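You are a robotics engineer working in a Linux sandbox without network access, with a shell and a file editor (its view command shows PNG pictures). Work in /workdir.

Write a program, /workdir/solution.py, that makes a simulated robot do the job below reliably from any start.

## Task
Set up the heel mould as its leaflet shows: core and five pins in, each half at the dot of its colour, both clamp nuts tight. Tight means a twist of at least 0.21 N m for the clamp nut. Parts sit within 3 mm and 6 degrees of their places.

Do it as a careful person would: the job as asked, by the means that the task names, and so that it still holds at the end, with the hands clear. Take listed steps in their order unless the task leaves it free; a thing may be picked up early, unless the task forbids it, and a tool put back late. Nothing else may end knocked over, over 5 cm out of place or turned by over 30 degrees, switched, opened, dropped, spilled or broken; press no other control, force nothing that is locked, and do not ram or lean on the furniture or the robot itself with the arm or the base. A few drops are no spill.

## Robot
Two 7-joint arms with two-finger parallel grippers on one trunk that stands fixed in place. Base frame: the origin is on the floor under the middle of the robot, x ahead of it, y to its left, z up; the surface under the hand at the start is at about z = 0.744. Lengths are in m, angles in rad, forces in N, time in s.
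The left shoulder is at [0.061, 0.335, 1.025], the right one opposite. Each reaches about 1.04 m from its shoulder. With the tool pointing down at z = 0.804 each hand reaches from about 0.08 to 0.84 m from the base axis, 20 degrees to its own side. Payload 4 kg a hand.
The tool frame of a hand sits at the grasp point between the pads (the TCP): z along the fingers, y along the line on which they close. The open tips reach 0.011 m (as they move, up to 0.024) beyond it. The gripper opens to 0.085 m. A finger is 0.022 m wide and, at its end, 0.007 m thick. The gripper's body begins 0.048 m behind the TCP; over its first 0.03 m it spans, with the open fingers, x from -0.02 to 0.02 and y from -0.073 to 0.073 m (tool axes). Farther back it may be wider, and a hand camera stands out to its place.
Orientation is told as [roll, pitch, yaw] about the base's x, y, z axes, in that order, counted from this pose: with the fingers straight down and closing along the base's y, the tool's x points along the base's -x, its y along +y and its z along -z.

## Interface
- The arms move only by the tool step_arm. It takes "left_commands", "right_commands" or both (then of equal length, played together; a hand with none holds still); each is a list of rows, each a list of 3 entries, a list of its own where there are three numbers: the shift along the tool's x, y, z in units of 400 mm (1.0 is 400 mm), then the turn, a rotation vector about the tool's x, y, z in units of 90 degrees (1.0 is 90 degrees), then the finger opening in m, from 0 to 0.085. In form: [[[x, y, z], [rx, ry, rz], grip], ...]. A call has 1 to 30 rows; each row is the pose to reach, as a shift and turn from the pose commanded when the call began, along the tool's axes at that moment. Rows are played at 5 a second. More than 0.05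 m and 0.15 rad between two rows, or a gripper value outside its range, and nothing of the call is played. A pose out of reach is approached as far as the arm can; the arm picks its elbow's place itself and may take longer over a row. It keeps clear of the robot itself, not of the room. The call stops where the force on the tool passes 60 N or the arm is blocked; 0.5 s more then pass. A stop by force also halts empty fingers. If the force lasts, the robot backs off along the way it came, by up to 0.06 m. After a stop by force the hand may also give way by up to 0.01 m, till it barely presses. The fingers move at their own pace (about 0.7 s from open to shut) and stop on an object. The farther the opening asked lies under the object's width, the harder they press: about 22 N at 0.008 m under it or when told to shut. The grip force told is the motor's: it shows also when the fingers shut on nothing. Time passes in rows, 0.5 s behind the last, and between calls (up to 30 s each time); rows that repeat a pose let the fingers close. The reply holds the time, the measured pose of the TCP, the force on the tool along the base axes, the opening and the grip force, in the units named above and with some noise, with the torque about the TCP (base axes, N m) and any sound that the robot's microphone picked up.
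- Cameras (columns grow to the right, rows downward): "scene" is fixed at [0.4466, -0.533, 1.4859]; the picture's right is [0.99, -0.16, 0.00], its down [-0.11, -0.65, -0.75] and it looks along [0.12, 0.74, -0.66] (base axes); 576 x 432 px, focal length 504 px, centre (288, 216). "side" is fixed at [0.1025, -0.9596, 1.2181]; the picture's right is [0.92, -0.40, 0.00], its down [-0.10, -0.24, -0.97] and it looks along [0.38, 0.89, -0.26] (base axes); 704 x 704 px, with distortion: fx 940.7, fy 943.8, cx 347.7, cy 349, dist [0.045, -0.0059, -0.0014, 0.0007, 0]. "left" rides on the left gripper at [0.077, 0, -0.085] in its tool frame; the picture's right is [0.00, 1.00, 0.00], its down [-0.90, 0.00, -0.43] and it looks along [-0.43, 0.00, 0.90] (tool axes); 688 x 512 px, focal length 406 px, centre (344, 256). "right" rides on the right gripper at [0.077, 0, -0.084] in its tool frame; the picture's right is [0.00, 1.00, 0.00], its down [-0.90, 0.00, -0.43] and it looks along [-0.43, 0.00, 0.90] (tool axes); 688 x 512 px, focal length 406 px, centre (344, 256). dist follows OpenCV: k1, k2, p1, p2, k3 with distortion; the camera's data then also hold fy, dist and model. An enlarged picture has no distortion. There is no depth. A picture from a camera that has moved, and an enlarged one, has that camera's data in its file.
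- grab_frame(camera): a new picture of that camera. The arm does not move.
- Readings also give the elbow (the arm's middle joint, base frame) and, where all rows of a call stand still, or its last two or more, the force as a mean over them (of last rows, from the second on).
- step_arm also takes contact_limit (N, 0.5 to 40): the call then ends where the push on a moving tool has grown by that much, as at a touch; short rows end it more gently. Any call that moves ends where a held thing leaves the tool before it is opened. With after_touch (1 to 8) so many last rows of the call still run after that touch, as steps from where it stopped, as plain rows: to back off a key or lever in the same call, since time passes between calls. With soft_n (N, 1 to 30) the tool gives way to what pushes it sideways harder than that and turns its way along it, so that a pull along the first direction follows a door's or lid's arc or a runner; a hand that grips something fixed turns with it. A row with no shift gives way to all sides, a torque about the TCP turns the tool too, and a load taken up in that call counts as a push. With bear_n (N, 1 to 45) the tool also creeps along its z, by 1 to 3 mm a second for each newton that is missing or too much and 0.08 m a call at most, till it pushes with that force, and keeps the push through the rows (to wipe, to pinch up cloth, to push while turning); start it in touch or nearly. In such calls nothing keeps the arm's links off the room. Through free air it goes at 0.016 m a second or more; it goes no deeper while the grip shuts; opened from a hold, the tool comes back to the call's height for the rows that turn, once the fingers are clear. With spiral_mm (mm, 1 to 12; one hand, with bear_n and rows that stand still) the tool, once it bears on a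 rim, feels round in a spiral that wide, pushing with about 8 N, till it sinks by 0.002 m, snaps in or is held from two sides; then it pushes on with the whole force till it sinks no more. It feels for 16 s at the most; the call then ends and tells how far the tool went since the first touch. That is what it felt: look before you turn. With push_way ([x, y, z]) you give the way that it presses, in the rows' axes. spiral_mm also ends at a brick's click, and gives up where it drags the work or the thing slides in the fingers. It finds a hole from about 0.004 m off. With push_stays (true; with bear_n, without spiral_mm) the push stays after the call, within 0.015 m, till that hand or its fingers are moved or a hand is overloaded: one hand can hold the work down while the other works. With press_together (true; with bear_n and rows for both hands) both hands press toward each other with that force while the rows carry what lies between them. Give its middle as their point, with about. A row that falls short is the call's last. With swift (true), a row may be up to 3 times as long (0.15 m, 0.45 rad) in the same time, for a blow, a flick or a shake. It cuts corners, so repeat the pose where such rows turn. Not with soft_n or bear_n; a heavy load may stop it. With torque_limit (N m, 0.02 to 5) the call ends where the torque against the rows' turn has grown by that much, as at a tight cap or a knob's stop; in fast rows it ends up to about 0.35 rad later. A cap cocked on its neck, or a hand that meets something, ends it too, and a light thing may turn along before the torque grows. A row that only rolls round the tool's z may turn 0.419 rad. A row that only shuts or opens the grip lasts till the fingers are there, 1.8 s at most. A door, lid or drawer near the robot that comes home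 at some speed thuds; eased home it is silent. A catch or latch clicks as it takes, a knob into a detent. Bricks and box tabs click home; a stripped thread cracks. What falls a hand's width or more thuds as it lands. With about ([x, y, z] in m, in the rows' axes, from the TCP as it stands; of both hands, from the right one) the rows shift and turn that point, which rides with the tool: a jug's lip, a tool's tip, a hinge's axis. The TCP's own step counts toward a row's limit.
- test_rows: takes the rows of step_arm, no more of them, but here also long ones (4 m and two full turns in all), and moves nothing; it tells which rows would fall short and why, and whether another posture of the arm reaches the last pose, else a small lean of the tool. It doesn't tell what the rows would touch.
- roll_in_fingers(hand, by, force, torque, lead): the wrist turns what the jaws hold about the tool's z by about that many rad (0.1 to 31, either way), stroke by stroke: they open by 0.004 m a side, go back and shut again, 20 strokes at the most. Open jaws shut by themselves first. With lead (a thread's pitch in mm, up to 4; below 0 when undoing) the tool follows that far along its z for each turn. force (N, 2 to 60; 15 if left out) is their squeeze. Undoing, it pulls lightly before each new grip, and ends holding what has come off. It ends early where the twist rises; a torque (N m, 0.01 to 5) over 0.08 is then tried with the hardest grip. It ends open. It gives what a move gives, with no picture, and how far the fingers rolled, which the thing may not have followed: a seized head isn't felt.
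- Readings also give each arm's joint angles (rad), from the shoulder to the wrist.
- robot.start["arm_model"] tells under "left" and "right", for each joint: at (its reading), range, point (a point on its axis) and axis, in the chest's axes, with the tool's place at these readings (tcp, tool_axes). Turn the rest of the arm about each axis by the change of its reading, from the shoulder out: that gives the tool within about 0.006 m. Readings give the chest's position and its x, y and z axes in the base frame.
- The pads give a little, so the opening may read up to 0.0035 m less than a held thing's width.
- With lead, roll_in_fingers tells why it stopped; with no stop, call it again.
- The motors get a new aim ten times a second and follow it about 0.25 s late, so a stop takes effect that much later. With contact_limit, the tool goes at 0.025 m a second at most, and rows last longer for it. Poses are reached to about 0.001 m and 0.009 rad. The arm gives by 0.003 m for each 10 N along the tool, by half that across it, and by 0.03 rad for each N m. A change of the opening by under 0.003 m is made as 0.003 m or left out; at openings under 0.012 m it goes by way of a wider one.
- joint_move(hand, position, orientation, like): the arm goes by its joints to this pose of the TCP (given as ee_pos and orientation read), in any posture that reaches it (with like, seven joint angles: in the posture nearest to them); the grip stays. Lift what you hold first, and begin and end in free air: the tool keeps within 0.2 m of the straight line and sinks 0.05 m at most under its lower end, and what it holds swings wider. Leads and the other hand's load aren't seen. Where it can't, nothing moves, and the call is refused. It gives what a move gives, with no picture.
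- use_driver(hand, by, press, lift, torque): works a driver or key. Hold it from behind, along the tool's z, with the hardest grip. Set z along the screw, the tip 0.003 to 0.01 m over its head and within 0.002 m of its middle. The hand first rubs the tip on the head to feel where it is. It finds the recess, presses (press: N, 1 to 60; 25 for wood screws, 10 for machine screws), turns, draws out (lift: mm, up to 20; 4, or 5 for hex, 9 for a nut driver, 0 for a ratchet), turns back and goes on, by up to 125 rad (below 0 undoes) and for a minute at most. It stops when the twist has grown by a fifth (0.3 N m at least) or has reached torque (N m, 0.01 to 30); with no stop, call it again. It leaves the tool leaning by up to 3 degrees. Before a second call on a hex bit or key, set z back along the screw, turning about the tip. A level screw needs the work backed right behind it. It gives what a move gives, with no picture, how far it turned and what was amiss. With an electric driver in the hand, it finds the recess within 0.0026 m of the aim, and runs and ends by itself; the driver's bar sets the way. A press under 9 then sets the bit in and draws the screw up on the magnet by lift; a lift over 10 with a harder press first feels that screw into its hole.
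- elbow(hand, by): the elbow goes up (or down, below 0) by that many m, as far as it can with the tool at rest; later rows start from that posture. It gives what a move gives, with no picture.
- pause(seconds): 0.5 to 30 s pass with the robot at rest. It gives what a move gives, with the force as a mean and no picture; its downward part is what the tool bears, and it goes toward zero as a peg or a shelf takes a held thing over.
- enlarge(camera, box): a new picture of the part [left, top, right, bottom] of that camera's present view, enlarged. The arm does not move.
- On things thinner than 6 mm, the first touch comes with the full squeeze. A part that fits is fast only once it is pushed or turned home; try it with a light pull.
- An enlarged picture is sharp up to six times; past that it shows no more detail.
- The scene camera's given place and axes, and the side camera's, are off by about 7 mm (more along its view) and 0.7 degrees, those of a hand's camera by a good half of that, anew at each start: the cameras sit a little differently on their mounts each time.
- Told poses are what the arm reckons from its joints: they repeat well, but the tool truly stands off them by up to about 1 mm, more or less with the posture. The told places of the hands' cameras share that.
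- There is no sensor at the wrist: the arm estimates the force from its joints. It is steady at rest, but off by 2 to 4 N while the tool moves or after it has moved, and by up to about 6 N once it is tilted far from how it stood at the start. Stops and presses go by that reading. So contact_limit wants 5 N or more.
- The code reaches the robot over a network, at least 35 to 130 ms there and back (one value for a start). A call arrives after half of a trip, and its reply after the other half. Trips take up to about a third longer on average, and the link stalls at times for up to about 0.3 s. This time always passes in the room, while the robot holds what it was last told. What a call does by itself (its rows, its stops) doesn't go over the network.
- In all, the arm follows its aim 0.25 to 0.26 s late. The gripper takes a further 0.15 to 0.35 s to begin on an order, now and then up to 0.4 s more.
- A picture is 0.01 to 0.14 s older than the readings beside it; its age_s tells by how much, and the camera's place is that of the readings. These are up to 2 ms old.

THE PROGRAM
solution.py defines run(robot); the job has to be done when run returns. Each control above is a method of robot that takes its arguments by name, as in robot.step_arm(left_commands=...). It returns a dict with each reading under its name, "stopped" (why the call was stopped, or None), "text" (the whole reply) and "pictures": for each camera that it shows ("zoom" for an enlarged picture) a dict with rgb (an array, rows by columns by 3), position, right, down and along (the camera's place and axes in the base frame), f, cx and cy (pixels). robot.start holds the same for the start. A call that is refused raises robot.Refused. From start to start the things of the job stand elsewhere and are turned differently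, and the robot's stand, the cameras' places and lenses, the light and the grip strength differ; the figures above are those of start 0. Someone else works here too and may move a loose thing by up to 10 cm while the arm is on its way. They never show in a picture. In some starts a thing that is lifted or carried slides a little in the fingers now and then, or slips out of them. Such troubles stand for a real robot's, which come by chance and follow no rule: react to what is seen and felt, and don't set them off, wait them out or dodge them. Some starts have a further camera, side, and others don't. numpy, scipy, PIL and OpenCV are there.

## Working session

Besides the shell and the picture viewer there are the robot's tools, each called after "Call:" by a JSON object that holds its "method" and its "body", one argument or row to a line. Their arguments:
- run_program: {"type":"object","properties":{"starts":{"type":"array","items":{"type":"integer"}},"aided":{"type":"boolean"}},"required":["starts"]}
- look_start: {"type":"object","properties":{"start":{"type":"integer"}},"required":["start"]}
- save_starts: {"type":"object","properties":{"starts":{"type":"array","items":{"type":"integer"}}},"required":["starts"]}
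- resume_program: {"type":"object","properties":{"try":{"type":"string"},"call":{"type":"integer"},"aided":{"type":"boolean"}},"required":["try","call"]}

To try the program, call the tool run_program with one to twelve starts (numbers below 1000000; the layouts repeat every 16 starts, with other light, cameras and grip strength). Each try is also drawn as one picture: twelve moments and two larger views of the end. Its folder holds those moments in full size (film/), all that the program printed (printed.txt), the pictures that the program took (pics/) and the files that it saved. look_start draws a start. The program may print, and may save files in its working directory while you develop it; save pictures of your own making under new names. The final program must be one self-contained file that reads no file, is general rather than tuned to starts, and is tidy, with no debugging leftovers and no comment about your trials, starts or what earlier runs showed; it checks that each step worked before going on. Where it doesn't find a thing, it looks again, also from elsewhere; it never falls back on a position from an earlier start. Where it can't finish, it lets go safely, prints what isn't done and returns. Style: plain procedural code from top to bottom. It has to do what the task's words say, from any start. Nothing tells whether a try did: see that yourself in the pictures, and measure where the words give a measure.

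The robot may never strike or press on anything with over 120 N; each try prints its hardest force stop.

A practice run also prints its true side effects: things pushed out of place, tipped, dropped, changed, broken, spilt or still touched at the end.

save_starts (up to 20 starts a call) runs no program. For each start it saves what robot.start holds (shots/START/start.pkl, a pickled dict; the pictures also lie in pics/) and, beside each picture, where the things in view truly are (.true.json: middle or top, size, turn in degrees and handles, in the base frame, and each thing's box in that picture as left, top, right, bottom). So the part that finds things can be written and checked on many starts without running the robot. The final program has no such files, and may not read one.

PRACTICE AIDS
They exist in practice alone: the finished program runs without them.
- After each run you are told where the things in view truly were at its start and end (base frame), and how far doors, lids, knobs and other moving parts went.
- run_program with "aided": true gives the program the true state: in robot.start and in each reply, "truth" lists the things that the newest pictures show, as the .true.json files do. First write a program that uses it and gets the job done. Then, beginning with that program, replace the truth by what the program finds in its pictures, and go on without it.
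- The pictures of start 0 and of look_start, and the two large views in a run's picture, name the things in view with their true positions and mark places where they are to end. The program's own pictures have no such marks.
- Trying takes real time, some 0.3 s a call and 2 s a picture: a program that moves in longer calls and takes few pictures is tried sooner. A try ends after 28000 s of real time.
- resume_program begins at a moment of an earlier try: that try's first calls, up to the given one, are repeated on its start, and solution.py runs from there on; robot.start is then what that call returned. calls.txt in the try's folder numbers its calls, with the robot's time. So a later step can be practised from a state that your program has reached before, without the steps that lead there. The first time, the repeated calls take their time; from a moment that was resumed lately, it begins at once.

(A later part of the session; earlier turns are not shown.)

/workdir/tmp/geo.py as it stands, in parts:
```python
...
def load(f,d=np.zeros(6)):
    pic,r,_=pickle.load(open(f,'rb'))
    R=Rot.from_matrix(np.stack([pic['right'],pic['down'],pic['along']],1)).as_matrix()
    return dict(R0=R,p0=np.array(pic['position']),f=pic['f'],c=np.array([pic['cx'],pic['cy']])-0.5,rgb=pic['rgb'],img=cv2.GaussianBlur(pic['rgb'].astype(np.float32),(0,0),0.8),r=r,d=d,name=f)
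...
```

```bash
cd /workdir && cat tmp/lib0.py && cat tmp/t1.py && cat solution.py | head -150
```

```text
import numpy as np, pickle, json
from scipy.spatial.transform import Rotation as Rot
from PIL import Image
R0=np.diag([-1.,1.,-1.])
def rot_of(o): return Rot.from_euler('xyz',o).as_matrix()@R0
class S: pass
def init(robot):
    S.robot=robot; S.r=robot.start; S.n=0
    S.cmd={h:(np.array(S.r[h+'_ee_pos']),rot_of(S.r[h+'_orientation'])) for h in('left','right')}
    S.grip={h:min(0.085,S.r[h+'_grip_width']) for h in('left','right')}
def move(h,p=None,R=None,grip=None,step=0.045,astep=0.14,hold=0,**kw):
    p0,Ra=S.cmd[h]
    p=p0 if p is None else np.array(p,float); R=Ra if R is None else R
    if grip is not None: S.grip[h]=grip
    rv=Rot.from_matrix(Ra.T@R).as_rotvec()
    n=int(max(1,np.ceil(np.linalg.norm(p-p0)/step),np.ceil(np.linalg.norm(rv)/astep)))
    poses=[(p0+(p-p0)*i/n,Ra@Rot.from_rotvec(rv*i/n).as_matrix()) for i in range(1,n+1)]
    poses+=[poses[-1]]*hold
    for k in range(0,len(poses),30):
        pc,Rc=S.cmd[h]
        rows=[[(Rc.T@(q-pc)/0.4).tolist(),(Rot.from_matrix(Rc.T@Q).as_rotvec()/(np.pi/2)).tolist(),S.grip[h]] for q,Q in poses[k:k+30]]
        S.r=S.robot.step_arm(**{h+'_commands':rows},**kw)
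        S.cmd[h]=poses[k:k+30][-1]
        if S.r['stopped'] or kw.get('bear_n') or kw.get('soft_n'):
            print('stopped',S.r['stopped'])
            S.cmd[h]=(np.array(S.r[h+'_ee_pos']),rot_of(S.r[h+'_orientation'])); break
    return S.r
def snap(cam,name,box=None):
    r=S.robot.grab_frame(camera=cam) if box is None else S.robot.enlarge(camera=cam,box=[int(b) for b in box])
    pic=r['pictures']['zoom' if box is not None else cam]
    pickle.dump((pic,{k:v for k,v in S.r.items() if k!='pictures'},{k:v for k,v in r.items() if k!='pictures'}),open(name+'.pkl','wb'))
    Image.fromarray(pic['rgb']).save(name+'.png')
    return pic,r
def proj(pic,P):
    d=np.array(P)-pic['position']; z=d@pic['along']
    return np.array([pic['cx']+pic['f']*(d@pic['right'])/z,pic['cy']+pic['f']*(d@pic['down'])/z])
def things(r,name): return [t for t in (r['truth']['things'] if isinstance(r['truth'],dict) else r['truth']) if t['name']==name]
CAMP=np.array([0.077,0,-0.085]); CAMA=np.array([-0.43,0,0.903]); CAMA/=np.linalg.norm(CAMA)
def ori(yaw,pitch=0,roll=0):
    return Rot.from_euler('z',yaw,degrees=True).as_matrix()@Rot.from_euler('y',pitch,degrees=True).as_matrix()@Rot.from_euler('x',roll,degrees=True).as_matrix()@R0
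def look(h,P,yaw,pitch=0,dist=0.25,roll=0):
    R=ori(yaw,pitch,roll); p=np.array(P)-R@(CAMP+CAMA*dist)
    r=move(h,p,R,hold=2)
    print('look',np.round(p,3),np.round(np.array(r[h+'_ee_pos'])-p,4),r[h+'_joint angles'])
    return r
def zoom(h,name,P,size):
    r=S.r; R=rot_of(r[h+'_orientation']); p=np.array(r[h+'_ee_pos'])
    pic=dict(position=p+R@CAMP,along=R@CAMA,right=R@[0,1,0],down=R@np.cross(CAMA,[0,1,0]),f=405.9,cx=344,cy=256)
    c=proj(pic,P); s=size/2*405.9/((np.array(P)-pic['position'])@pic['along'])
    b=np.clip([c[0]-s*688/512,c[1]-s,c[0]+s*688/512,c[1]+s],0,[688,512,688,512])
    return snap(h,name,b)
np.set_printoptions(precision=4,suppress=True,linewidth=200)
def pose(h): return np.array(S.r[h+'_ee_pos']),rot_of(S.r[h+'_orientation'])
def move(h,p=None,R=None,grip=None,step=0.045,astep=0.14,hold=0,**kw):
    p0,Ra=pose(h)
    p=p0 if p is None else np.array(p,float); R=Ra if R is None else R
    if grip is not None: S.grip[h]=grip
    rv=Rot.from_matrix(Ra.T@R).as_rotvec()
    n=int(max(1,np.ceil(np.linalg.norm(p-p0)/step),np.ceil(np.linalg.norm(rv)/astep))); n=min(n,30-hold)
    rows=[[(Ra.T@(p-p0)*i/n/0.4).tolist(),(rv*i/n/(np.pi/2)).tolist(),S.grip[h]] for i in range(1,n+1)]
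    S.r=S.robot.step_arm(**{h+'_commands':rows+rows[-1:]*hold},**kw)
    if S.r['stopped']: print('stopped',S.r['stopped'])
    return S.r
def err(h,p,R):
    q,Q=pose(h); return ((q-p)*1e3).round(2),(Rot.from_matrix(Q@R.T).as_rotvec()*1e3).round(1)
def st(h,tag=''):
    r=S.r; print(tag,'t',r['t'],r[h+'_ee_pos'],r[h+'_orientation'],'F',r[h+'_force'],'M',r[h+'_moment'],'w',r[h+'_grip_width'],r[h+'_finger_force'],[l for l in r['text'].split('\n') if not l.startswith(('t:','left_','right_','chest','left joints','right joints'))])
def tip(w): return -0.033+np.sqrt(0.057**2-(w/2-0.006)**2)
def rel(h,d,n=1,hold=0,grip=None,**kw):
    if grip is not None: S.grip[h]=grip
    p0,Ra=pose(h); rows=[[(Ra.T@np.array(d,float)*i/n/0.4).tolist(),[0,0,0],S.grip[h]] for i in range(1,n+1)]
    S.r=S.robot.step_arm(**{h+'_commands':rows+rows[-1:]*hold},**kw); return S.r
BY=-1.487
def B(x,y,z): return np.array([0.6374,0.1004,0.7667])+Rot.from_euler('z',BY).apply([x,y,z])*1e-3
def side(name,P,size=0.12):
    pic=S.robot.start['pictures']['side'] if 'side' in S.robot.start['pictures'] else dict(position=np.array([0.1025,-0.9596,1.2181]),right=np.array([0.9177,-0.3972,0]),down=np.array([-0.1028,-0.2376,-0.9659]),along=np.array([0.3837,0.8864,-0.2589]),f=940.7,cx=347.7,cy=349)
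    c=proj(pic,P); s=size/2*pic['f']/np.linalg.norm(P-pic['position']); snap('side',name,[c[0]-s,c[1]-s,c[0]+s,c[1]+s])
import pickle,json,time,sys
exec(open('src/a_shapes.py').read()+open('src/b_vision.py').read())
NAMES={'pin rack':'core pin rack','bush stand':'bush stand','core':'pocket core','chase frame':'chase frame','red half':'red dot mould half','blue half':'blue dot mould half','top plate':'top plate','sprue bush':'sprue bush','clamp nut':'clamp nut'}
ims=[]
COL=dict(bench=(0,60,0),grey=(160,160,160),wood=(40,90,150),brass=(0,220,255),red=(0,0,255),blue=(255,80,0))
for s in map(int,sys.argv[1:]):
    d=pickle.load(open(f'shots/{s}/start.pkl','rb'))
    for h in HANDS:
        t0=time.time()
        tr=json.load(open(f'shots/{s}/pics/000_{h}.true.json'))['things']; floor=tr[0]['foot_top_z'][0]
        pic=d['pictures'][h]; tool=pose_of(d[h+'_ee_pos'],Rotation.from_euler('xyz',d[h+'_orientation']).as_rotvec())@DOWN
        arm=Record(correction=np.eye(4),mount=inverse(tool)@told_pose(pic),bench_chroma=np.median(chroma_of(pic['rgb'][:300].astype(np.float32)).reshape(-1,2),axis=0))
        v=view_of(pic,arm,0.085); others=[]; out=[]
        im=np.zeros((512,688,3),np.uint8)
        for c,k in COL.items(): im[mask_of(v,c)]=k
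        ims.append(cv2.resize(im,None,fx=.6,fy=.6,interpolation=cv2.INTER_AREA))
        for kind in ['base plate','chase frame','red half','blue half','top plate','pin rack','bush stand','clamp nut','core','sprue bush']:
            sh=SHAPES[kind]; f=detect(v,sh,0.744 if kind=='base plate' else floor,others,0.01 if kind=='base plate' else 0.003)
            T=[t['centre'] for t in tr if t['name']==NAMES.get(kind)]
            if kind=='pin rack': T=[tr[3]['centre']]
            good=[(sc,p) for sc,p in f if (not T and length(p[:2,3]-f[0][1][:2,3])<0.012) or any(length(apply(p,sh.middle)[:2]-t[:2])<0.016 for t in T)]
            bad=[sc for sc,p in f if not any(p is q for _,q in good)]
            out.append(f"{kind.split()[0][:4] if kind!='bush stand' else 'stnd'} {good[0][0] if good else 0:.2f}/{bad[0] if bad else 0:.2f}".replace('0.','.')+(f"@{np.degrees(np.arccos(good[0][1][2,2].clip(-1,1))):.0f}" if good and kind=='sprue bush' else ''))
            if good and good[0][0]>0.4: others.append((sh,good[0][1]))
        print(s,h[0],*out,f'{time.time()-t0:.0f}s',flush=True)
ims=ims[:16]
while len(ims)%4: ims.append(ims[0]*0)
cv2.imwrite('tmp/a.png',np.vstack([np.hstack(ims[i:i+4]) for i in range(0,len(ims),4)]))
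import numpy as np, pickle, json
from scipy.spatial.transform import Rotation as Rot
from PIL import Image
R0=np.diag([-1.,1.,-1.])
def rot_of(o): return Rot.from_euler('xyz',o).as_matrix()@R0
class S: pass
def init(robot):
    S.robot=robot; S.r=robot.start; S.n=0
    S.cmd={h:(np.array(S.r[h+'_ee_pos']),rot_of(S.r[h+'_orientation'])) for h in('left','right')}
    S.grip={h:min(0.085,S.r[h+'_grip_width']) for h in('left','right')}
def move(h,p=None,R=None,grip=None,step=0.045,astep=0.14,hold=0,**kw):
    p0,Ra=S.cmd[h]
    p=p0 if p is None else np.array(p,float); R=Ra if R is None else R
    if grip is not None: S.grip[h]=grip
    rv=Rot.from_matrix(Ra.T@R).as_rotvec()
    n=int(max(1,np.ceil(np.linalg.norm(p-p0)/step),np.ceil(np.linalg.norm(rv)/astep)))
    poses=[(p0+(p-p0)*i/n,Ra@Rot.from_rotvec(rv*i/n).as_matrix()) for i in range(1,n+1)]
    poses+=[poses[-1]]*hold
    for k in range(0,len(poses),30):
        pc,Rc=S.cmd[h]
        rows=[[(Rc.T@(q-pc)/0.4).tolist(),(Rot.from_matrix(Rc.T@Q).as_rotvec()/(np.pi/2)).tolist(),S.grip[h]] for q,Q in poses[k:k+30]]
        S.r=S.robot.step_arm(**{h+'_commands':rows},**kw)
        S.cmd[h]=poses[k:k+30][-1]
        if S.r['stopped'] or kw.get('bear_n') or kw.get('soft_n'):
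            print('stopped',S.r['stopped'])
            S.cmd[h]=(np.array(S.r[h+'_ee_pos']),rot_of(S.r[h+'_orientation'])); break
    return S.r
def snap(cam,name,box=None):
    r=S.robot.grab_frame(camera=cam) if box is None else S.robot.enlarge(camera=cam,box=[int(b) for b in box])
    pic=r['pictures']['zoom' if box is not None else cam]
    pickle.dump((pic,{k:v for k,v in S.r.items() if k!='pictures'},{k:v for k,v in r.items() if k!='pictures'}),open(name+'.pkl','wb'))
    Image.fromarray(pic['rgb']).save(name+'.png')
    return pic,r
def proj(pic,P):
    d=np.array(P)-pic['position']; z=d@pic['along']
    return np.array([pic['cx']+pic['f']*(d@pic['right'])/z,pic['cy']+pic['f']*(d@pic['down'])/z])
def things(r,name): return [t for t in (r['truth']['things'] if isinstance(r['truth'],dict) else r['truth']) if t['name']==name]
CAMP=np.array([0.077,0,-0.085]); CAMA=np.array([-0.43,0,0.903]); CAMA/=np.linalg.norm(CAMA)
def ori(yaw,pitch=0,roll=0):
    return Rot.from_euler('z',yaw,degrees=True).as_matrix()@Rot.from_euler('y',pitch,degrees=True).as_matrix()@Rot.from_euler('x',roll,degrees=True).as_matrix()@R0
def look(h,P,yaw,pitch=0,dist=0.25,roll=0):
    R=ori(yaw,pitch,roll); p=np.array(P)-R@(CAMP+CAMA*dist)
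    r=move(h,p,R,hold=2)
    print('look',np.round(p,3),np.round(np.array(r[h+'_ee_pos'])-p,4),r[h+'_joint angles'])
    return r
def zoom(h,name,P,size):
    r=S.r; R=rot_of(r[h+'_orientation']); p=np.array(r[h+'_ee_pos'])
    pic=dict(position=p+R@CAMP,along=R@CAMA,right=R@[0,1,0],down=R@np.cross(CAMA,[0,1,0]),f=405.9,cx=344,cy=256)
    c=proj(pic,P); s=size/2*405.9/((np.array(P)-pic['position'])@pic['along'])
    b=np.clip([c[0]-s*688/512,c[1]-s,c[0]+s*688/512,c[1]+s],0,[688,512,688,512])
    return snap(h,name,b)
np.set_printoptions(precision=4,suppress=True,linewidth=200)
def pose(h): return np.array(S.r[h+'_ee_pos']),rot_of(S.r[h+'_orientation'])
def move(h,p=None,R=None,grip=None,step=0.045,astep=0.14,hold=0,**kw):
    p0,Ra=pose(h)
    p=p0 if p is None else np.array(p,float); R=Ra if R is None else R
    if grip is not None: S.grip[h]=grip
    rv=Rot.from_matrix(Ra.T@R).as_rotvec()
    n=int(max(1,np.ceil(np.linalg.norm(p-p0)/step),np.ceil(np.linalg.norm(rv)/astep))); n=min(n,30-hold)
    rows=[[(Ra.T@(p-p0)*i/n/0.4).tolist(),(rv*i/n/(np.pi/2)).tolist(),S.grip[h]] for i in range(1,n+1)]
    S.r=S.robot.step_arm(**{h+'_commands':rows+rows[-1:]*hold},**kw)
    if S.r['stopped']: print('stopped',S.r['stopped'])
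    return S.r
def err(h,p,R):
    q,Q=pose(h); return ((q-p)*1e3).round(2),(Rot.from_matrix(Q@R.T).as_rotvec()*1e3).round(1)
def st(h,tag=''):
    r=S.r; print(tag,'t',r['t'],r[h+'_ee_pos'],r[h+'_orientation'],'F',r[h+'_force'],'M',r[h+'_moment'],'w',r[h+'_grip_width'],r[h+'_finger_force'],[l for l in r['text'].split('\n') if not l.startswith(('t:','left_','right_','chest','left joints','right joints'))])
def tip(w): return -0.033+np.sqrt(0.057**2-(w/2-0.006)**2)
def rel(h,d,n=1,hold=0,grip=None,**kw):
    if grip is not None: S.grip[h]=grip
    p0,Ra=pose(h); rows=[[(Ra.T@np.array(d,float)*i/n/0.4).tolist(),[0,0,0],S.grip[h]] for i in range(1,n+1)]
    S.r=S.robot.step_arm(**{h+'_commands':rows+rows[-1:]*hold},**kw); return S.r
BY=-1.487
def B(x,y,z): return np.array([0.6374,0.1004,0.7667])+Rot.from_euler('z',BY).apply([x,y,z])*1e-3
def side(name,P,size=0.12):
    pic=S.robot.start['pictures']['side'] if 'side' in S.robot.start['pictures'] else dict(position=np.array([0.1025,-0.9596,1.2181]),right=np.array([0.9177,-0.3972,0]),down=np.array([-0.1028,-0.2376,-0.9659]),along=np.array([0.3837,0.8864,-0.2589]),f=940.7,cx=347.7,cy=349)
    c=proj(pic,P); s=size/2*pic['f']/np.linalg.norm(P-pic['position']); snap('side',name,[c[0]-s,c[1]-s,c[0]+s,c[1]+s])
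def run(robot):
    init(robot)
    move('right',[0.40,-0.40,1.05],ori(-20))
    h='left'; p=np.array([0.6,0.12,0.90]); R=ori(-90)
    move(h,p,R); print(*err(h,p,R))
    for k in range(3): rel(h,[0,0,0]); print('hold',*err(h,p,R))
    for k in range(2): S.r=robot.pause(seconds=1.5); print('pause',*err(h,p,R))
    for d in [0.0003]*4+[-0.0003]*4:
        rel(h,[d,0,0]); p=p+[d,0,0]; print('x',d,*err(h,p,R))
    for k in range(6):
        rel(h,[0,0,-0.004]); p=p+[0,0,-0.004]; print('z',*err(h,p,R),S.r['left_force'])
    for k in range(4):
        rel(h,[0,0,-0.004],4); p=p+[0,0,-0.004]; print('zslow',*err(h,p,R),S.r['left_force'])
    for k in range(5):
        rel(h,(p-pose(h)[0])*0.6); print('corr',*err(h,p,R),S.r['left_force'])
    # core
    cy=np.degrees(2.648); c=np.array([0.4929,0.1774,0.7705])
    g=c+[0,0,tip(0.025)-0.011]; R=ori(cy-360)
    move(h,g+[0,0,0.06],R,grip=0.045); move(h,g,R,step=0.01); rel(h,[0,0,0],grip=0,hold=3); st(h,'core')
    rel(h,[0,0,0.08],4,hold=2); st(h); snap(h,'core_held')
    R=ori(np.degrees(BY)); t=B(-3.55,0,3)+[0,0,tip(0.025)]
    move(h,t+[0,0,0.08],R); move(h,t+[0,0,0.016],R,step=0.01); print(*err(h,t+[0,0,0.016],R)); snap(h,'core_over')
    rel(h,[0,0,-0.020],10,contact_limit=8); st(h,'down'); print(*err(h,t,R))
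    rel(h,[0,0,0],grip=0.035,hold=2); rel(h,[0,0,0.08],4); snap(h,'core_in')
    # pin
    pin=np.array([0.7747,0.2024,0.7793]); R=ori(-35,-6); off=R@[0.0,0,tip(0.004)-0.009]
    move(h,pin-off+[0,0,0.08],R,grip=0.016); move(h,pin-off+[0,0,0.02],R,step=0.015);snap(h,'pin_before'); move(h,pin-off,R,step=0.005); print(*err(h,pin-off,R),S.r['left_joint angles']); rel(h,[0,0,0],grip=0,hold=3); st(h,'pin')
    rel(h,[0,0,0.004],2,hold=2); st(h)
    rel(h,[0,0,0.08],8,hold=2); st(h); snap(h,'pin_held',(264,230,424,350)); side('s_pin',pose(h)[0]-[0,0,0.02],0.08)
    t=B(11.5,16.3,30)-off
    move(h,t+[0,0,0.07],R); move(h,t+[0,0,0.003],R,step=0.01); print(*err(h,t+[0,0,0.003],R));snap(h,'pin_over',(264,230,424,350))
    rel(h,[0,0,-0.009],6,contact_limit=6); st(h,'down'); print(*err(h,t,R))
    rel(h,[0,0,0],grip=0.012,hold=2); rel(h,[0,0,0.04],4); snap(h,'pin_in',(244,150,444,300)); side('s_pinin',B(0,0,10),0.08)
    R=ori(-60); move(h,B(11.5,16.3,30)+[0,0,0.024],R,grip=0,step=0.01,hold=3); rel(h,[0,0,-0.016],10,contact_limit=12); st(h,'press'); print(pose(h)[0][2]-0.024-0.7667)
    rel(h,[0,0,0.04],4); side('s_pinin2',B(0,0,10),0.08)
    move(h,B(0,-45,10)+[0,0,0.07],R);move(h,B(0,-45,10)+[0,0,0.024],R,step=0.01); rel(h,[0,0,-0.016],16,contact_limit=6); st(h,'touch base'); print(pose(h)[0][2]-0.024-0.7667)
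    rel(h,[0,0,0.12],4); move(h,[0.45,0.4,0.98],ori(-40))
    # frame
    h='right'; fy=-0.0624; c=np.array([0.683,-0.115,0.7445])+Rot.from_euler('z',fy).apply([0,-0.046,0.0015+0.024]); R=ori(np.degrees(fy))
    move(h,c+[0,0,0.08],R,grip=0.035); move(h,c,R,step=0.01); print(*err(h,c,R)); rel(h,[0,0,0],grip=0,hold=3); st(h,'frame')
    rel(h,[0,0,0.05],10,hold=3); st(h); snap(h,'frame_held'); side('s_frame',pose(h)[0]+[0,0.046,-0.02],0.2)
    move(h,None,ori(-70)); side('s_frame2',pose(h)[0]+[0.04,0,-0.02],0.2); snap(h,'frame_held2');st(h)
```

View /workdir/start0/pics/000_scene.png

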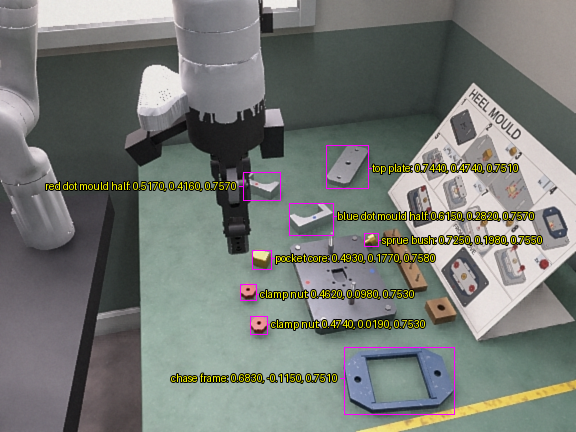

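View /workdir/tmp/ov_scene0.png

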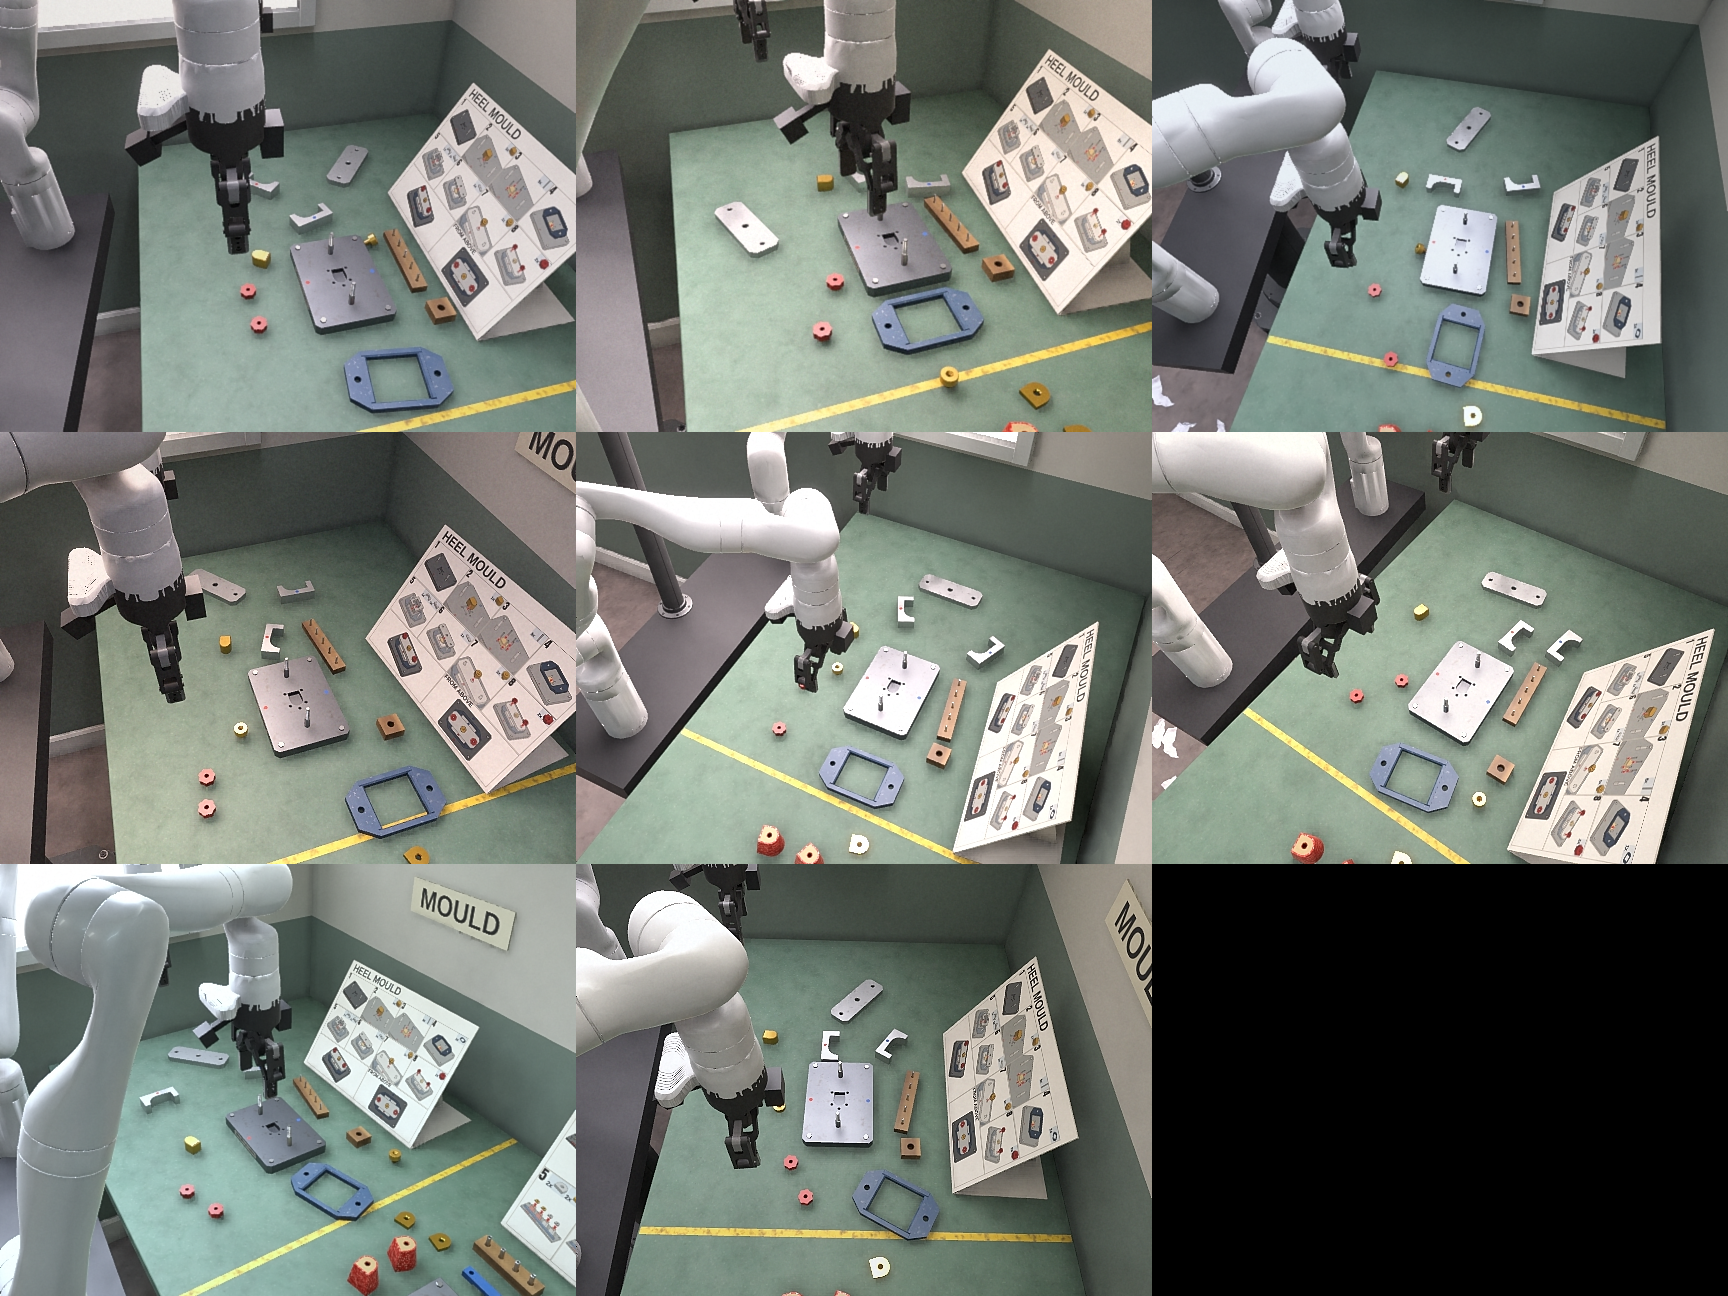

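View /workdir/tmp/ov_scene1.png

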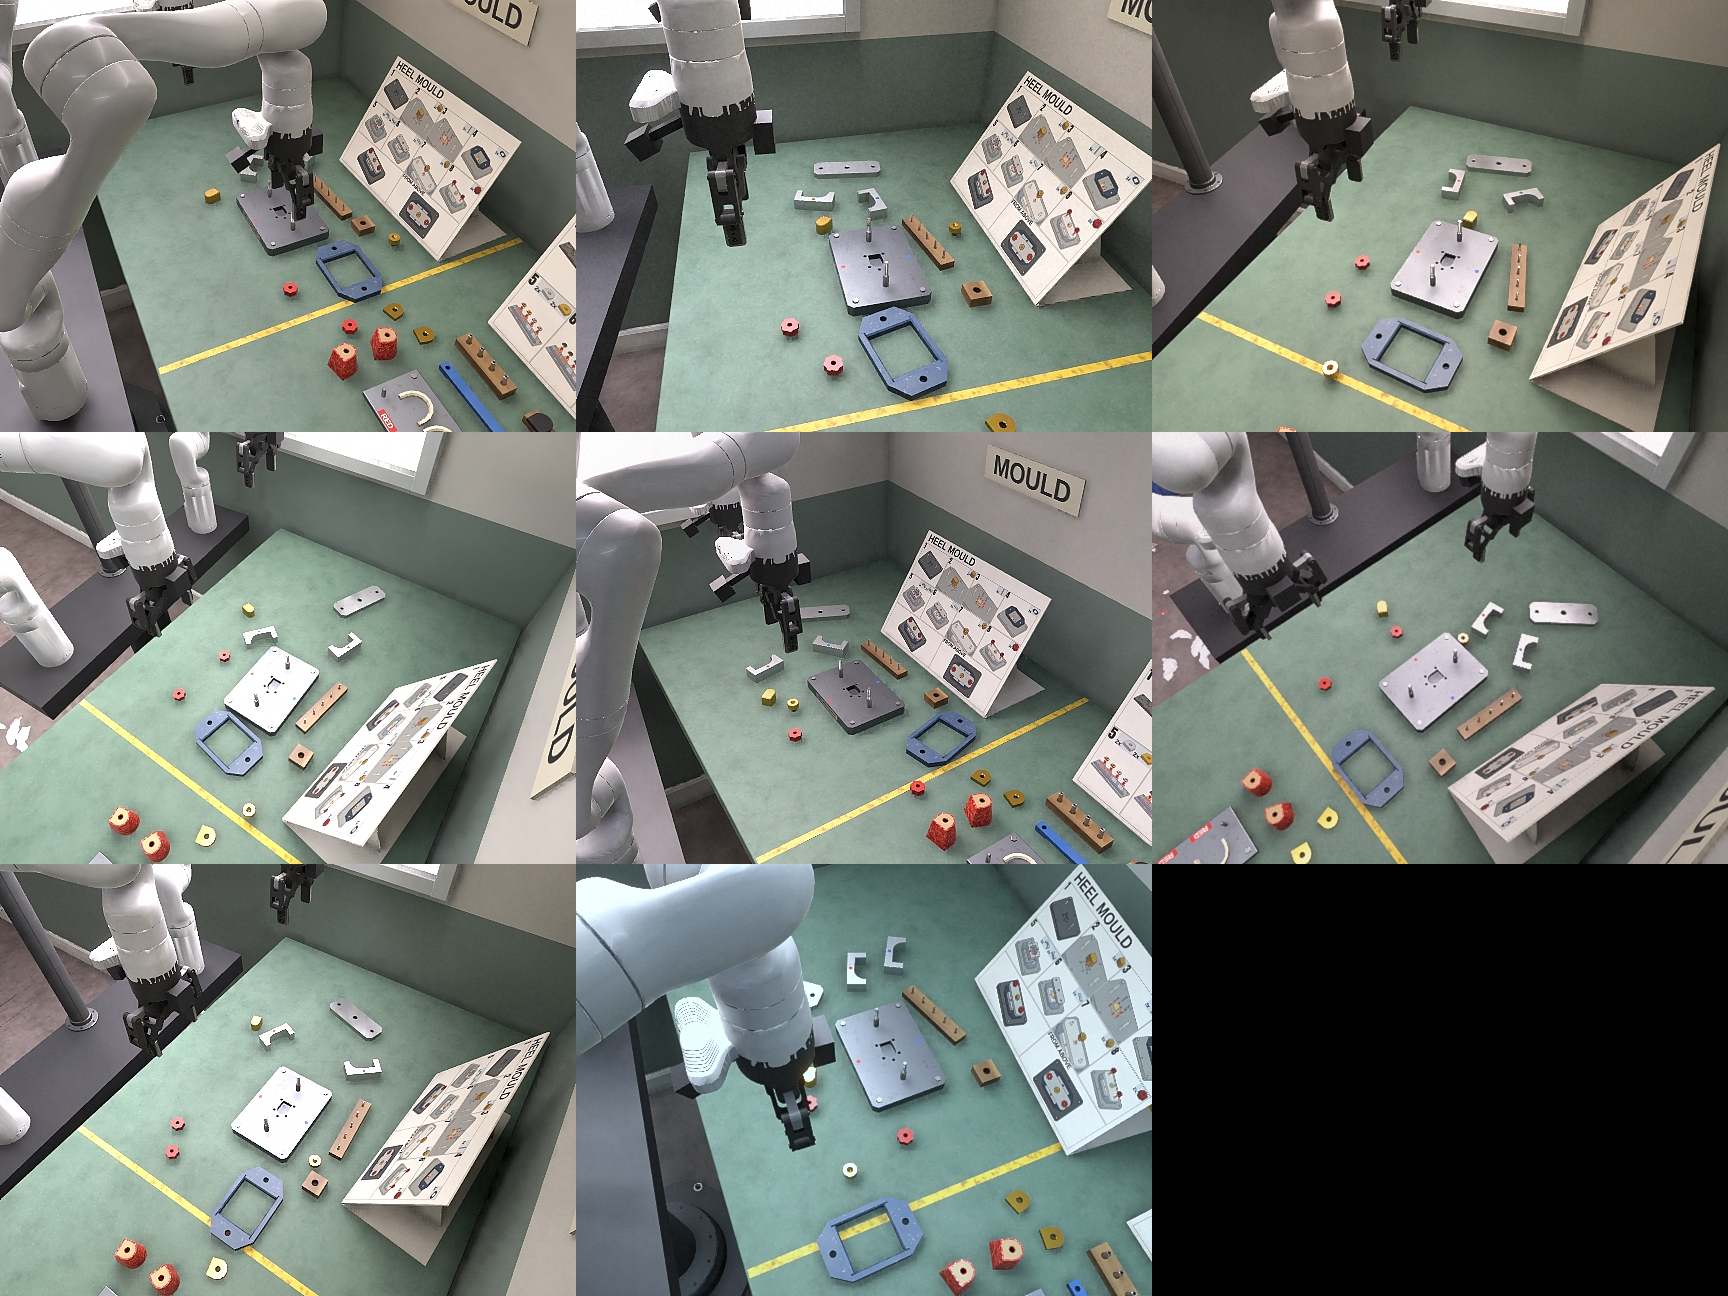

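```bash
cd /workdir && python3 -c "
import json,pickle,pprint
t=json.load(open('shots/0/pics/000_scene.true.json'))
for k,v in t.items():
    if k!='things': print(k,v)
for x in t['things']: print(x)
d=pickle.load(open('shots/0/start.pkl','rb'))
print(d.keys())
pprint.pprint(d['arm_model'],width=200)
"
```

```text
time_s 0.0
{'name': 'pocket core', 'centre': [0.493, 0.177, 0.758], 'size': [0.035, 0.026, 0.026], 'yaw': 151.0, 'tilt': 0, 'foot_top_z': [0.744, 0.771], 'box': [252, 250, 271, 269]}
{'name': 'core pin', 'centre': [0.775, 0.202, 0.764], 'size': [0.004, 0.004, 0.03], 'yaw': -87.0, 'tilt': 0, 'foot_top_z': [0.749, 0.779]}
{'name': 'core pin', 'centre': [0.776, 0.171, 0.764], 'size': [0.004, 0.004, 0.03], 'yaw': -87.0, 'tilt': 0, 'foot_top_z': [0.749, 0.779]}
{'name': 'core pin', 'centre': [0.778, 0.139, 0.764], 'size': [0.004, 0.004, 0.03], 'yaw': -87.0, 'tilt': 0, 'foot_top_z': [0.749, 0.779]}
{'name': 'core pin', 'centre': [0.78, 0.107, 0.764], 'size': [0.004, 0.004, 0.03], 'yaw': -87.0, 'tilt': 0, 'foot_top_z': [0.749, 0.779]}
{'name': 'core pin', 'centre': [0.781, 0.075, 0.764], 'size': [0.004, 0.004, 0.03], 'yaw': -87.0, 'tilt': 0, 'foot_top_z': [0.749, 0.779]}
{'name': 'chase frame', 'centre': [0.683, -0.115, 0.751], 'size': [0.164, 0.104, 0.013], 'yaw': -4.0, 'tilt': 0, 'foot_top_z': [0.744, 0.757], 'box': [344, 347, 454, 414]}
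{'name': 'red dot mould half', 'centre': [0.517, 0.416, 0.757], 'size': [0.086, 0.04, 0.026], 'yaw': -39.0, 'tilt': 0, 'foot_top_z': [0.744, 0.77], 'box': [243, 172, 280, 200]}
{'name': 'blue dot mould half', 'centre': [0.615, 0.282, 0.757], 'size': [0.086, 0.04, 0.026], 'yaw': -158.0, 'tilt': 0, 'foot_top_z': [0.744, 0.77], 'box': [289, 203, 333, 235]}
{'name': 'top plate', 'centre': [0.744, 0.474, 0.751], 'size': [0.164, 0.058, 0.014], 'yaw': 57.0, 'tilt': 0, 'foot_top_z': [0.744, 0.758], 'box': [326, 145, 368, 188]}
{'name': 'sprue bush', 'centre': [0.725, 0.198, 0.755], 'size': [0.026, 0.026, 0.026], 'yaw': 99.0, 'tilt': 61, 'foot_top_z': [0.735, 0.775], 'box': [364, 233, 378, 246]}
{'name': 'clamp nut', 'centre': [0.462, 0.098, 0.753], 'size': [0.03, 0.029, 0.018], 'yaw': 144.0, 'tilt': 0, 'foot_top_z': [0.744, 0.762], 'box': [240, 284, 256, 300]}
{'name': 'clamp nut', 'centre': [0.474, 0.019, 0.753], 'size': [0.03, 0.029, 0.018], 'yaw': 29.0, 'tilt': 0, 'foot_top_z': [0.744, 0.762], 'box': [250, 316, 267, 334]}
{'name': 'red block heel', 'centre': [0.612, -0.324, 0.767], 'size': [0.046, 0.047, 0.045], 'yaw': -73.0, 'tilt': 0, 'foot_top_z': [0.744, 0.789]}
dict_keys(['stopped', 'text', 't', 'left_ee_pos', 'left_orientation', 'left_force', 'left_moment', 'left_grip_width', 'left_finger_force', 'left_joint angles', 'left_elbow', 'right_ee_pos', 'right_orientation', 'right_force', 'right_moment', 'right_grip_width', 'right_finger_force', 'right_joint angles', 'right_elbow', 'chest position', 'chest axes', 'pictures', 'arm_model'])
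{'left': {'at': [0.23265, 0.35709, 0.57282, 1.46608, -0.19408, 1.37584, -2.79253],
          'axis': [[0.0, 0.0, -1.0], [0.2306, 0.973, 0.0], [0.3402, -0.0806, 0.9369], [-0.3002, 0.9349, 0.1895], [0.9218, 0.3354, -0.1942], [-0.3419, 0.9397, 0.0002], [-0.0005, 0.0001, -1.0]],
          'point': [[0.06, 0.33, -0.1284], [0.0612, 0.3352, 0.0], [0.1343, 0.3245, 0.1971], [0.2078, 0.3015, 0.393], [0.4018, 0.3655, 0.3513], [0.4995, 0.4009, 0.3307], [0.4995, 0.4007, 0.1633]],
          'range': [[-3.05433, 3.05433], [-2.19911, 2.19911], [-3.05433, 3.05433], [0.03491, 2.53073], [-3.05433, 3.05433], [-2.04204, 2.04204], [-3.05433, 3.05433]],
          'slides': [False, False, False, False, False, False, False],
          'tcp': [0.4994, 0.4007, 0.0212],
          'tool_axes': [[-1.0, 0.0002, 0.0005], [0.0002, 1.0, 0.0001], [-0.0005, 0.0001, -1.0]]},
 'right': {'at': [0.27524, 0.36268, -0.40317, 1.21772, 0.1391, 1.58738, 2.48954],
           'axis': [[0.0, 0.0, 1.0], [-0.2718, 0.9624, 0.0], [-0.3414, -0.0964, -0.935], [-0.603, 0.7855, 0.1391], [-0.7946, -0.6069, -0.0171], [-0.607, 0.7947, 0.0006], [-0.0001, -0.0008, 1.0]],
           'point': [[0.06, -0.33, -0.1284],
                     [0.0615, -0.3352, 0.0],
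                     [0.135, -0.321, 0.1967],
                     [0.203, -0.2957, 0.3943],
                     [0.3648, -0.1642, 0.3987],
                     [0.4488, -0.0998, 0.4006],
                     [0.4487, -0.0995, 0.2331]],
           'range': [[-3.05433, 3.05433], [-2.19911, 2.19911], [-3.05433, 3.05433], [0.03491, 2.53073], [-3.05433, 3.05433], [-2.04204, 2.04204], [-3.05433, 3.05433]],
           'slides': [False, False, False, False, False, False, False],
           'tcp': [0.4488, -0.0994, 0.0911],
           'tool_axes': [[-1.0, -0.0002, -0.0001], [-0.0002, 1.0, 0.0008], [0.0001, 0.0008, -1.0]]}}
```

```bash
cd /workdir && df -h . | tail -1 && ls runs/005_start0 runs/005_start0/pics | head -70 | tr '\n' ' ' && cut -c1-260 runs/005_start0/printed.txt | head -60; head -5 runs/005_start0/calls.txt
```

```text
/dev/vda        252G  1.9G   80G   3% /
runs/005_start0: calls.txt core_held.pkl core_held.png core_in.pkl core_in.png core_over.pkl core_over.png film film.png frame_held.pkl frame_held.png frame_held2.pkl frame_held2.png pics pin_before.pkl pin_before.png pin_held.pkl pin_held.png pin_in.pkl pin_in.png pin_over.pkl pin_over.png printed.txt s_frame.pkl s_frame.png s_frame2.pkl s_frame2.png s_pin.pkl s_pin.png s_pinin.pkl s_pinin.png s_pinin2.pkl s_pinin2.png solution.py  runs/005_start0/pics: 000_left.json 000_left.png 000_right.json 000_right.png 000_scene.json 000_scene.png 000_side.json 000_side.png 042_left.json 042_left.png 046_left.json 046_left.png 051_left.json 051_left.png 055_left.json 055_left.png 061_zoom.json 061_zoom.png 062_zoom.json 062_zoom.png 066_zoom.json 066_zoom.png 071_zoom.json 071_zoom.png 072_zoom.json 072_zoom.png 077_zoom.json 077_zoom.png 090_right.json 090_right.png 091_zoom.json 091_zoom.png 093_zoom.json [-0.3 -0.6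  0. ] [ 3.  -2.  -5.2]
hold [-0.3 -0.1 -0.1] [-0.  -4.  -2.2]
hold [-0.3 -0.1  0. ] [-0.  -4.  -2.2]
hold [-0.3 -0.1 -0.1] [-0.  -4.  -2.2]
pause [-0.3 -0.1 -0.1] [-0.  -4.  -2.2]
pause [-0.3 -0.1 -0.1] [-0.  -4.  -2.2]
x 0.0003 [-0.6 -0.1 -0.1] [-0.  -4.  -2.2]
x 0.0003 [-0.9 -0.1 -0.1] [-0.  -4.  -2.2]
x 0.0003 [ 0.  -0.6  0. ] [-0.  -4.  -2.2]
x 0.0003 [-0.4 -0.6  0. ] [-0.  -4.  -2.2]
x -0.0003 [-0.1 -0.6  0.1] [-0.  -4.  -2.2]
x -0.0003 [ 0.2 -0.6  0. ] [-0.  -4.  -2.2]
x -0.0003 [-0.7 -0.5  0.1] [-0.  -4.  -2.2]
x -0.0003 [-0.3 -0.4  0. ] [-0.  -4.  -2.2]
z [ 0.3 -0.3 -0.2] [-0.  -4.  -2.2] [0.5, 0.2, 0.0]
z [-0.9  0.  -0.2] [-0.  -4.  -2.2] [2.3, 0.1, 0.2]
z [-0.3 -0.1 -0.1] [-0.  -4.  -2.2] [1.0, -0.3, -0.2]
z [-0.5 -0.2 -0.4] [-0.  -4.  -2.2] [-0.2, 0.0, -0.8]
z [-0.4  0.   0.1] [-0.  -4.  -2.2] [-0.5, -0.4, -0.4]
z [-0.8 -0.1 -0.2] [-0.  -4.  -2.2] [-0.3, 0.2, -0.8]
zslow [-0.1 -0.1  0.4] [-0.  -4.  -2.2] [-0.4, 0.7, -0.6]
zslow [-0.3  0.  -0.4] [-0.  -4.  -2.2] [0.9, 1.4, -0.9]
zslow [-0.1  0.1  0.2] [-0.  -4.  -2.2] [-1.0, 1.2, -1.0]
zslow [-1.   0.2  0.3] [-0.  -4.  -2.2] [0.1, 0.6, -0.4]
corr [ 0.3 -0.1 -0.2] [-0.  -4.  -2.2] [0.3, 0.8, -1.0]
corr [ 0.3 -0.1 -0.3] [-0.  -4.  -2.2] [0.2, 0.9, -0.9]
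corr [ 0.3 -0.1 -0.2] [-0.  -4.  -2.2] [0.1, 0.8, -0.8]
corr [-0.7  0.  -0.2] [-0.  -4.  -2.2] [-0.8, 1.2, -0.9]
corr [ 0.3 -0.1  0. ] [-0.  -4.  -2.2] [-1.2, 1.7, -1.4]
core t 40.4 [0.4932, 0.1772, 0.7821] [0.004, -0.002, 2.651] F [1.7, 1.7, 0.6] M [-0.19, 0.41, -0.23] w 0.0256 21.4 []
 t 42.2 [0.4925, 0.1771, 0.8623] [0.004, -0.002, 2.651] F [0.0, 0.4, -3.1] M [-0.06, 0.11, -0.24] w 0.0256 22.2 []
[-0.3  -0.04 -1.33] [4.  0.3 3. ]
down t 51.4 [0.6377, 0.1038, 0.7921] [0.002, 0.004, -1.484] F [-2.8, 0.9, 3.8] M [0.11, 0.03, -0.1] w 0.0256 22.5 []
[ 0.6  -0.14 -1.23] [ 4.2 -1.7  3. ]
[-0.33  0.51 -0.88] [ 5.1 -1.4 -1.6] [0.236, 1.192, 0.295, 0.646, -0.335, 1.237, -2.569]
pin t 62.7 [0.7732, 0.2039, 0.7945] [0.005, -0.105, -0.613] F [0.2, 1.1, -1.1] M [-0.23, 0.27, -0.16] w 0.004 18.1 []
 t 64.1 [0.7733, 0.2041, 0.7984] [0.005, -0.103, -0.613] F [0.9, 1.6, -1.9] M [-0.33, 0.26, -0.21] w 0.004 18.4 []
 t 66.7 [0.7732, 0.2041, 0.8777] [0.005, -0.103, -0.613] F [-0.1, 1.5, -0.2] M [-0.27, 0.13, -0.22] w 0.004 18.7 []
[-0.03 -1.2   0.02] [-8.1  4.1 -1.1]
down t 73.4 [0.6536, 0.0911, 0.8089] [-0.009, -0.106, -0.611] F [0.1, 0.7, -1.4] M [-0.1, 0.14, -0.28] w 0.004 18.6 ["stopped in row 6 (left hand): the force on the tool changed by as much as was asked; the commanded pose now lies on the row's line, as far alo
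[ 0.27 -0.1  -2.58] [-8.1  4.1 -1.1]
press t 81.7 [0.6553, 0.0903, 0.8081] [0.005, -0.002, -1.044] F [1.1, 1.0, 2.3] M [-0.25, 0.43, -0.11] w 0.0 12.2 []
0.01739999999999997
touch base t 89.9 [0.5931, 0.0968, 0.7903] [-0.004, 0.0, -1.047] F [-1.0, 1.1, 0.8] M [-0.11, 0.18, 0.02] w 0.0 17.6 ["stopped in row 15 (left hand): the force on the tool changed by as much as was asked; the commanded pose now lies on the row's line, as far a
-0.00040000000000006697
[ 0.17  0.71 -1.2 ] [ 4.1  1.7 -0.6]
frame t 103.0 [0.6804, -0.1604, 0.7688] [0.004, 0.0, -0.063] F [0.8, -1.0, 1.7] M [0.11, 0.03, -0.06] w 0.0112 22.1 []
 t 106.2 [0.6801, -0.1598, 0.8183] [0.0, 0.002, -0.063] F [-0.2, -1.0, -1.3] M [0.0, 0.04, 0.07] w 0.0112 20.9 []
 t 109.4 [0.6796, -0.1595, 0.8187] [0.004, 0.0, -1.215] F [0.1, -1.8, -1.2] M [0.26, 0.23, 0.03] w 0.0112 22.1 []
1 2.8 s step_arm
2 5.8 s step_arm
3 6.5 s step_arm
4 7.3 s step_arm
5 8.1 s step_arm
```

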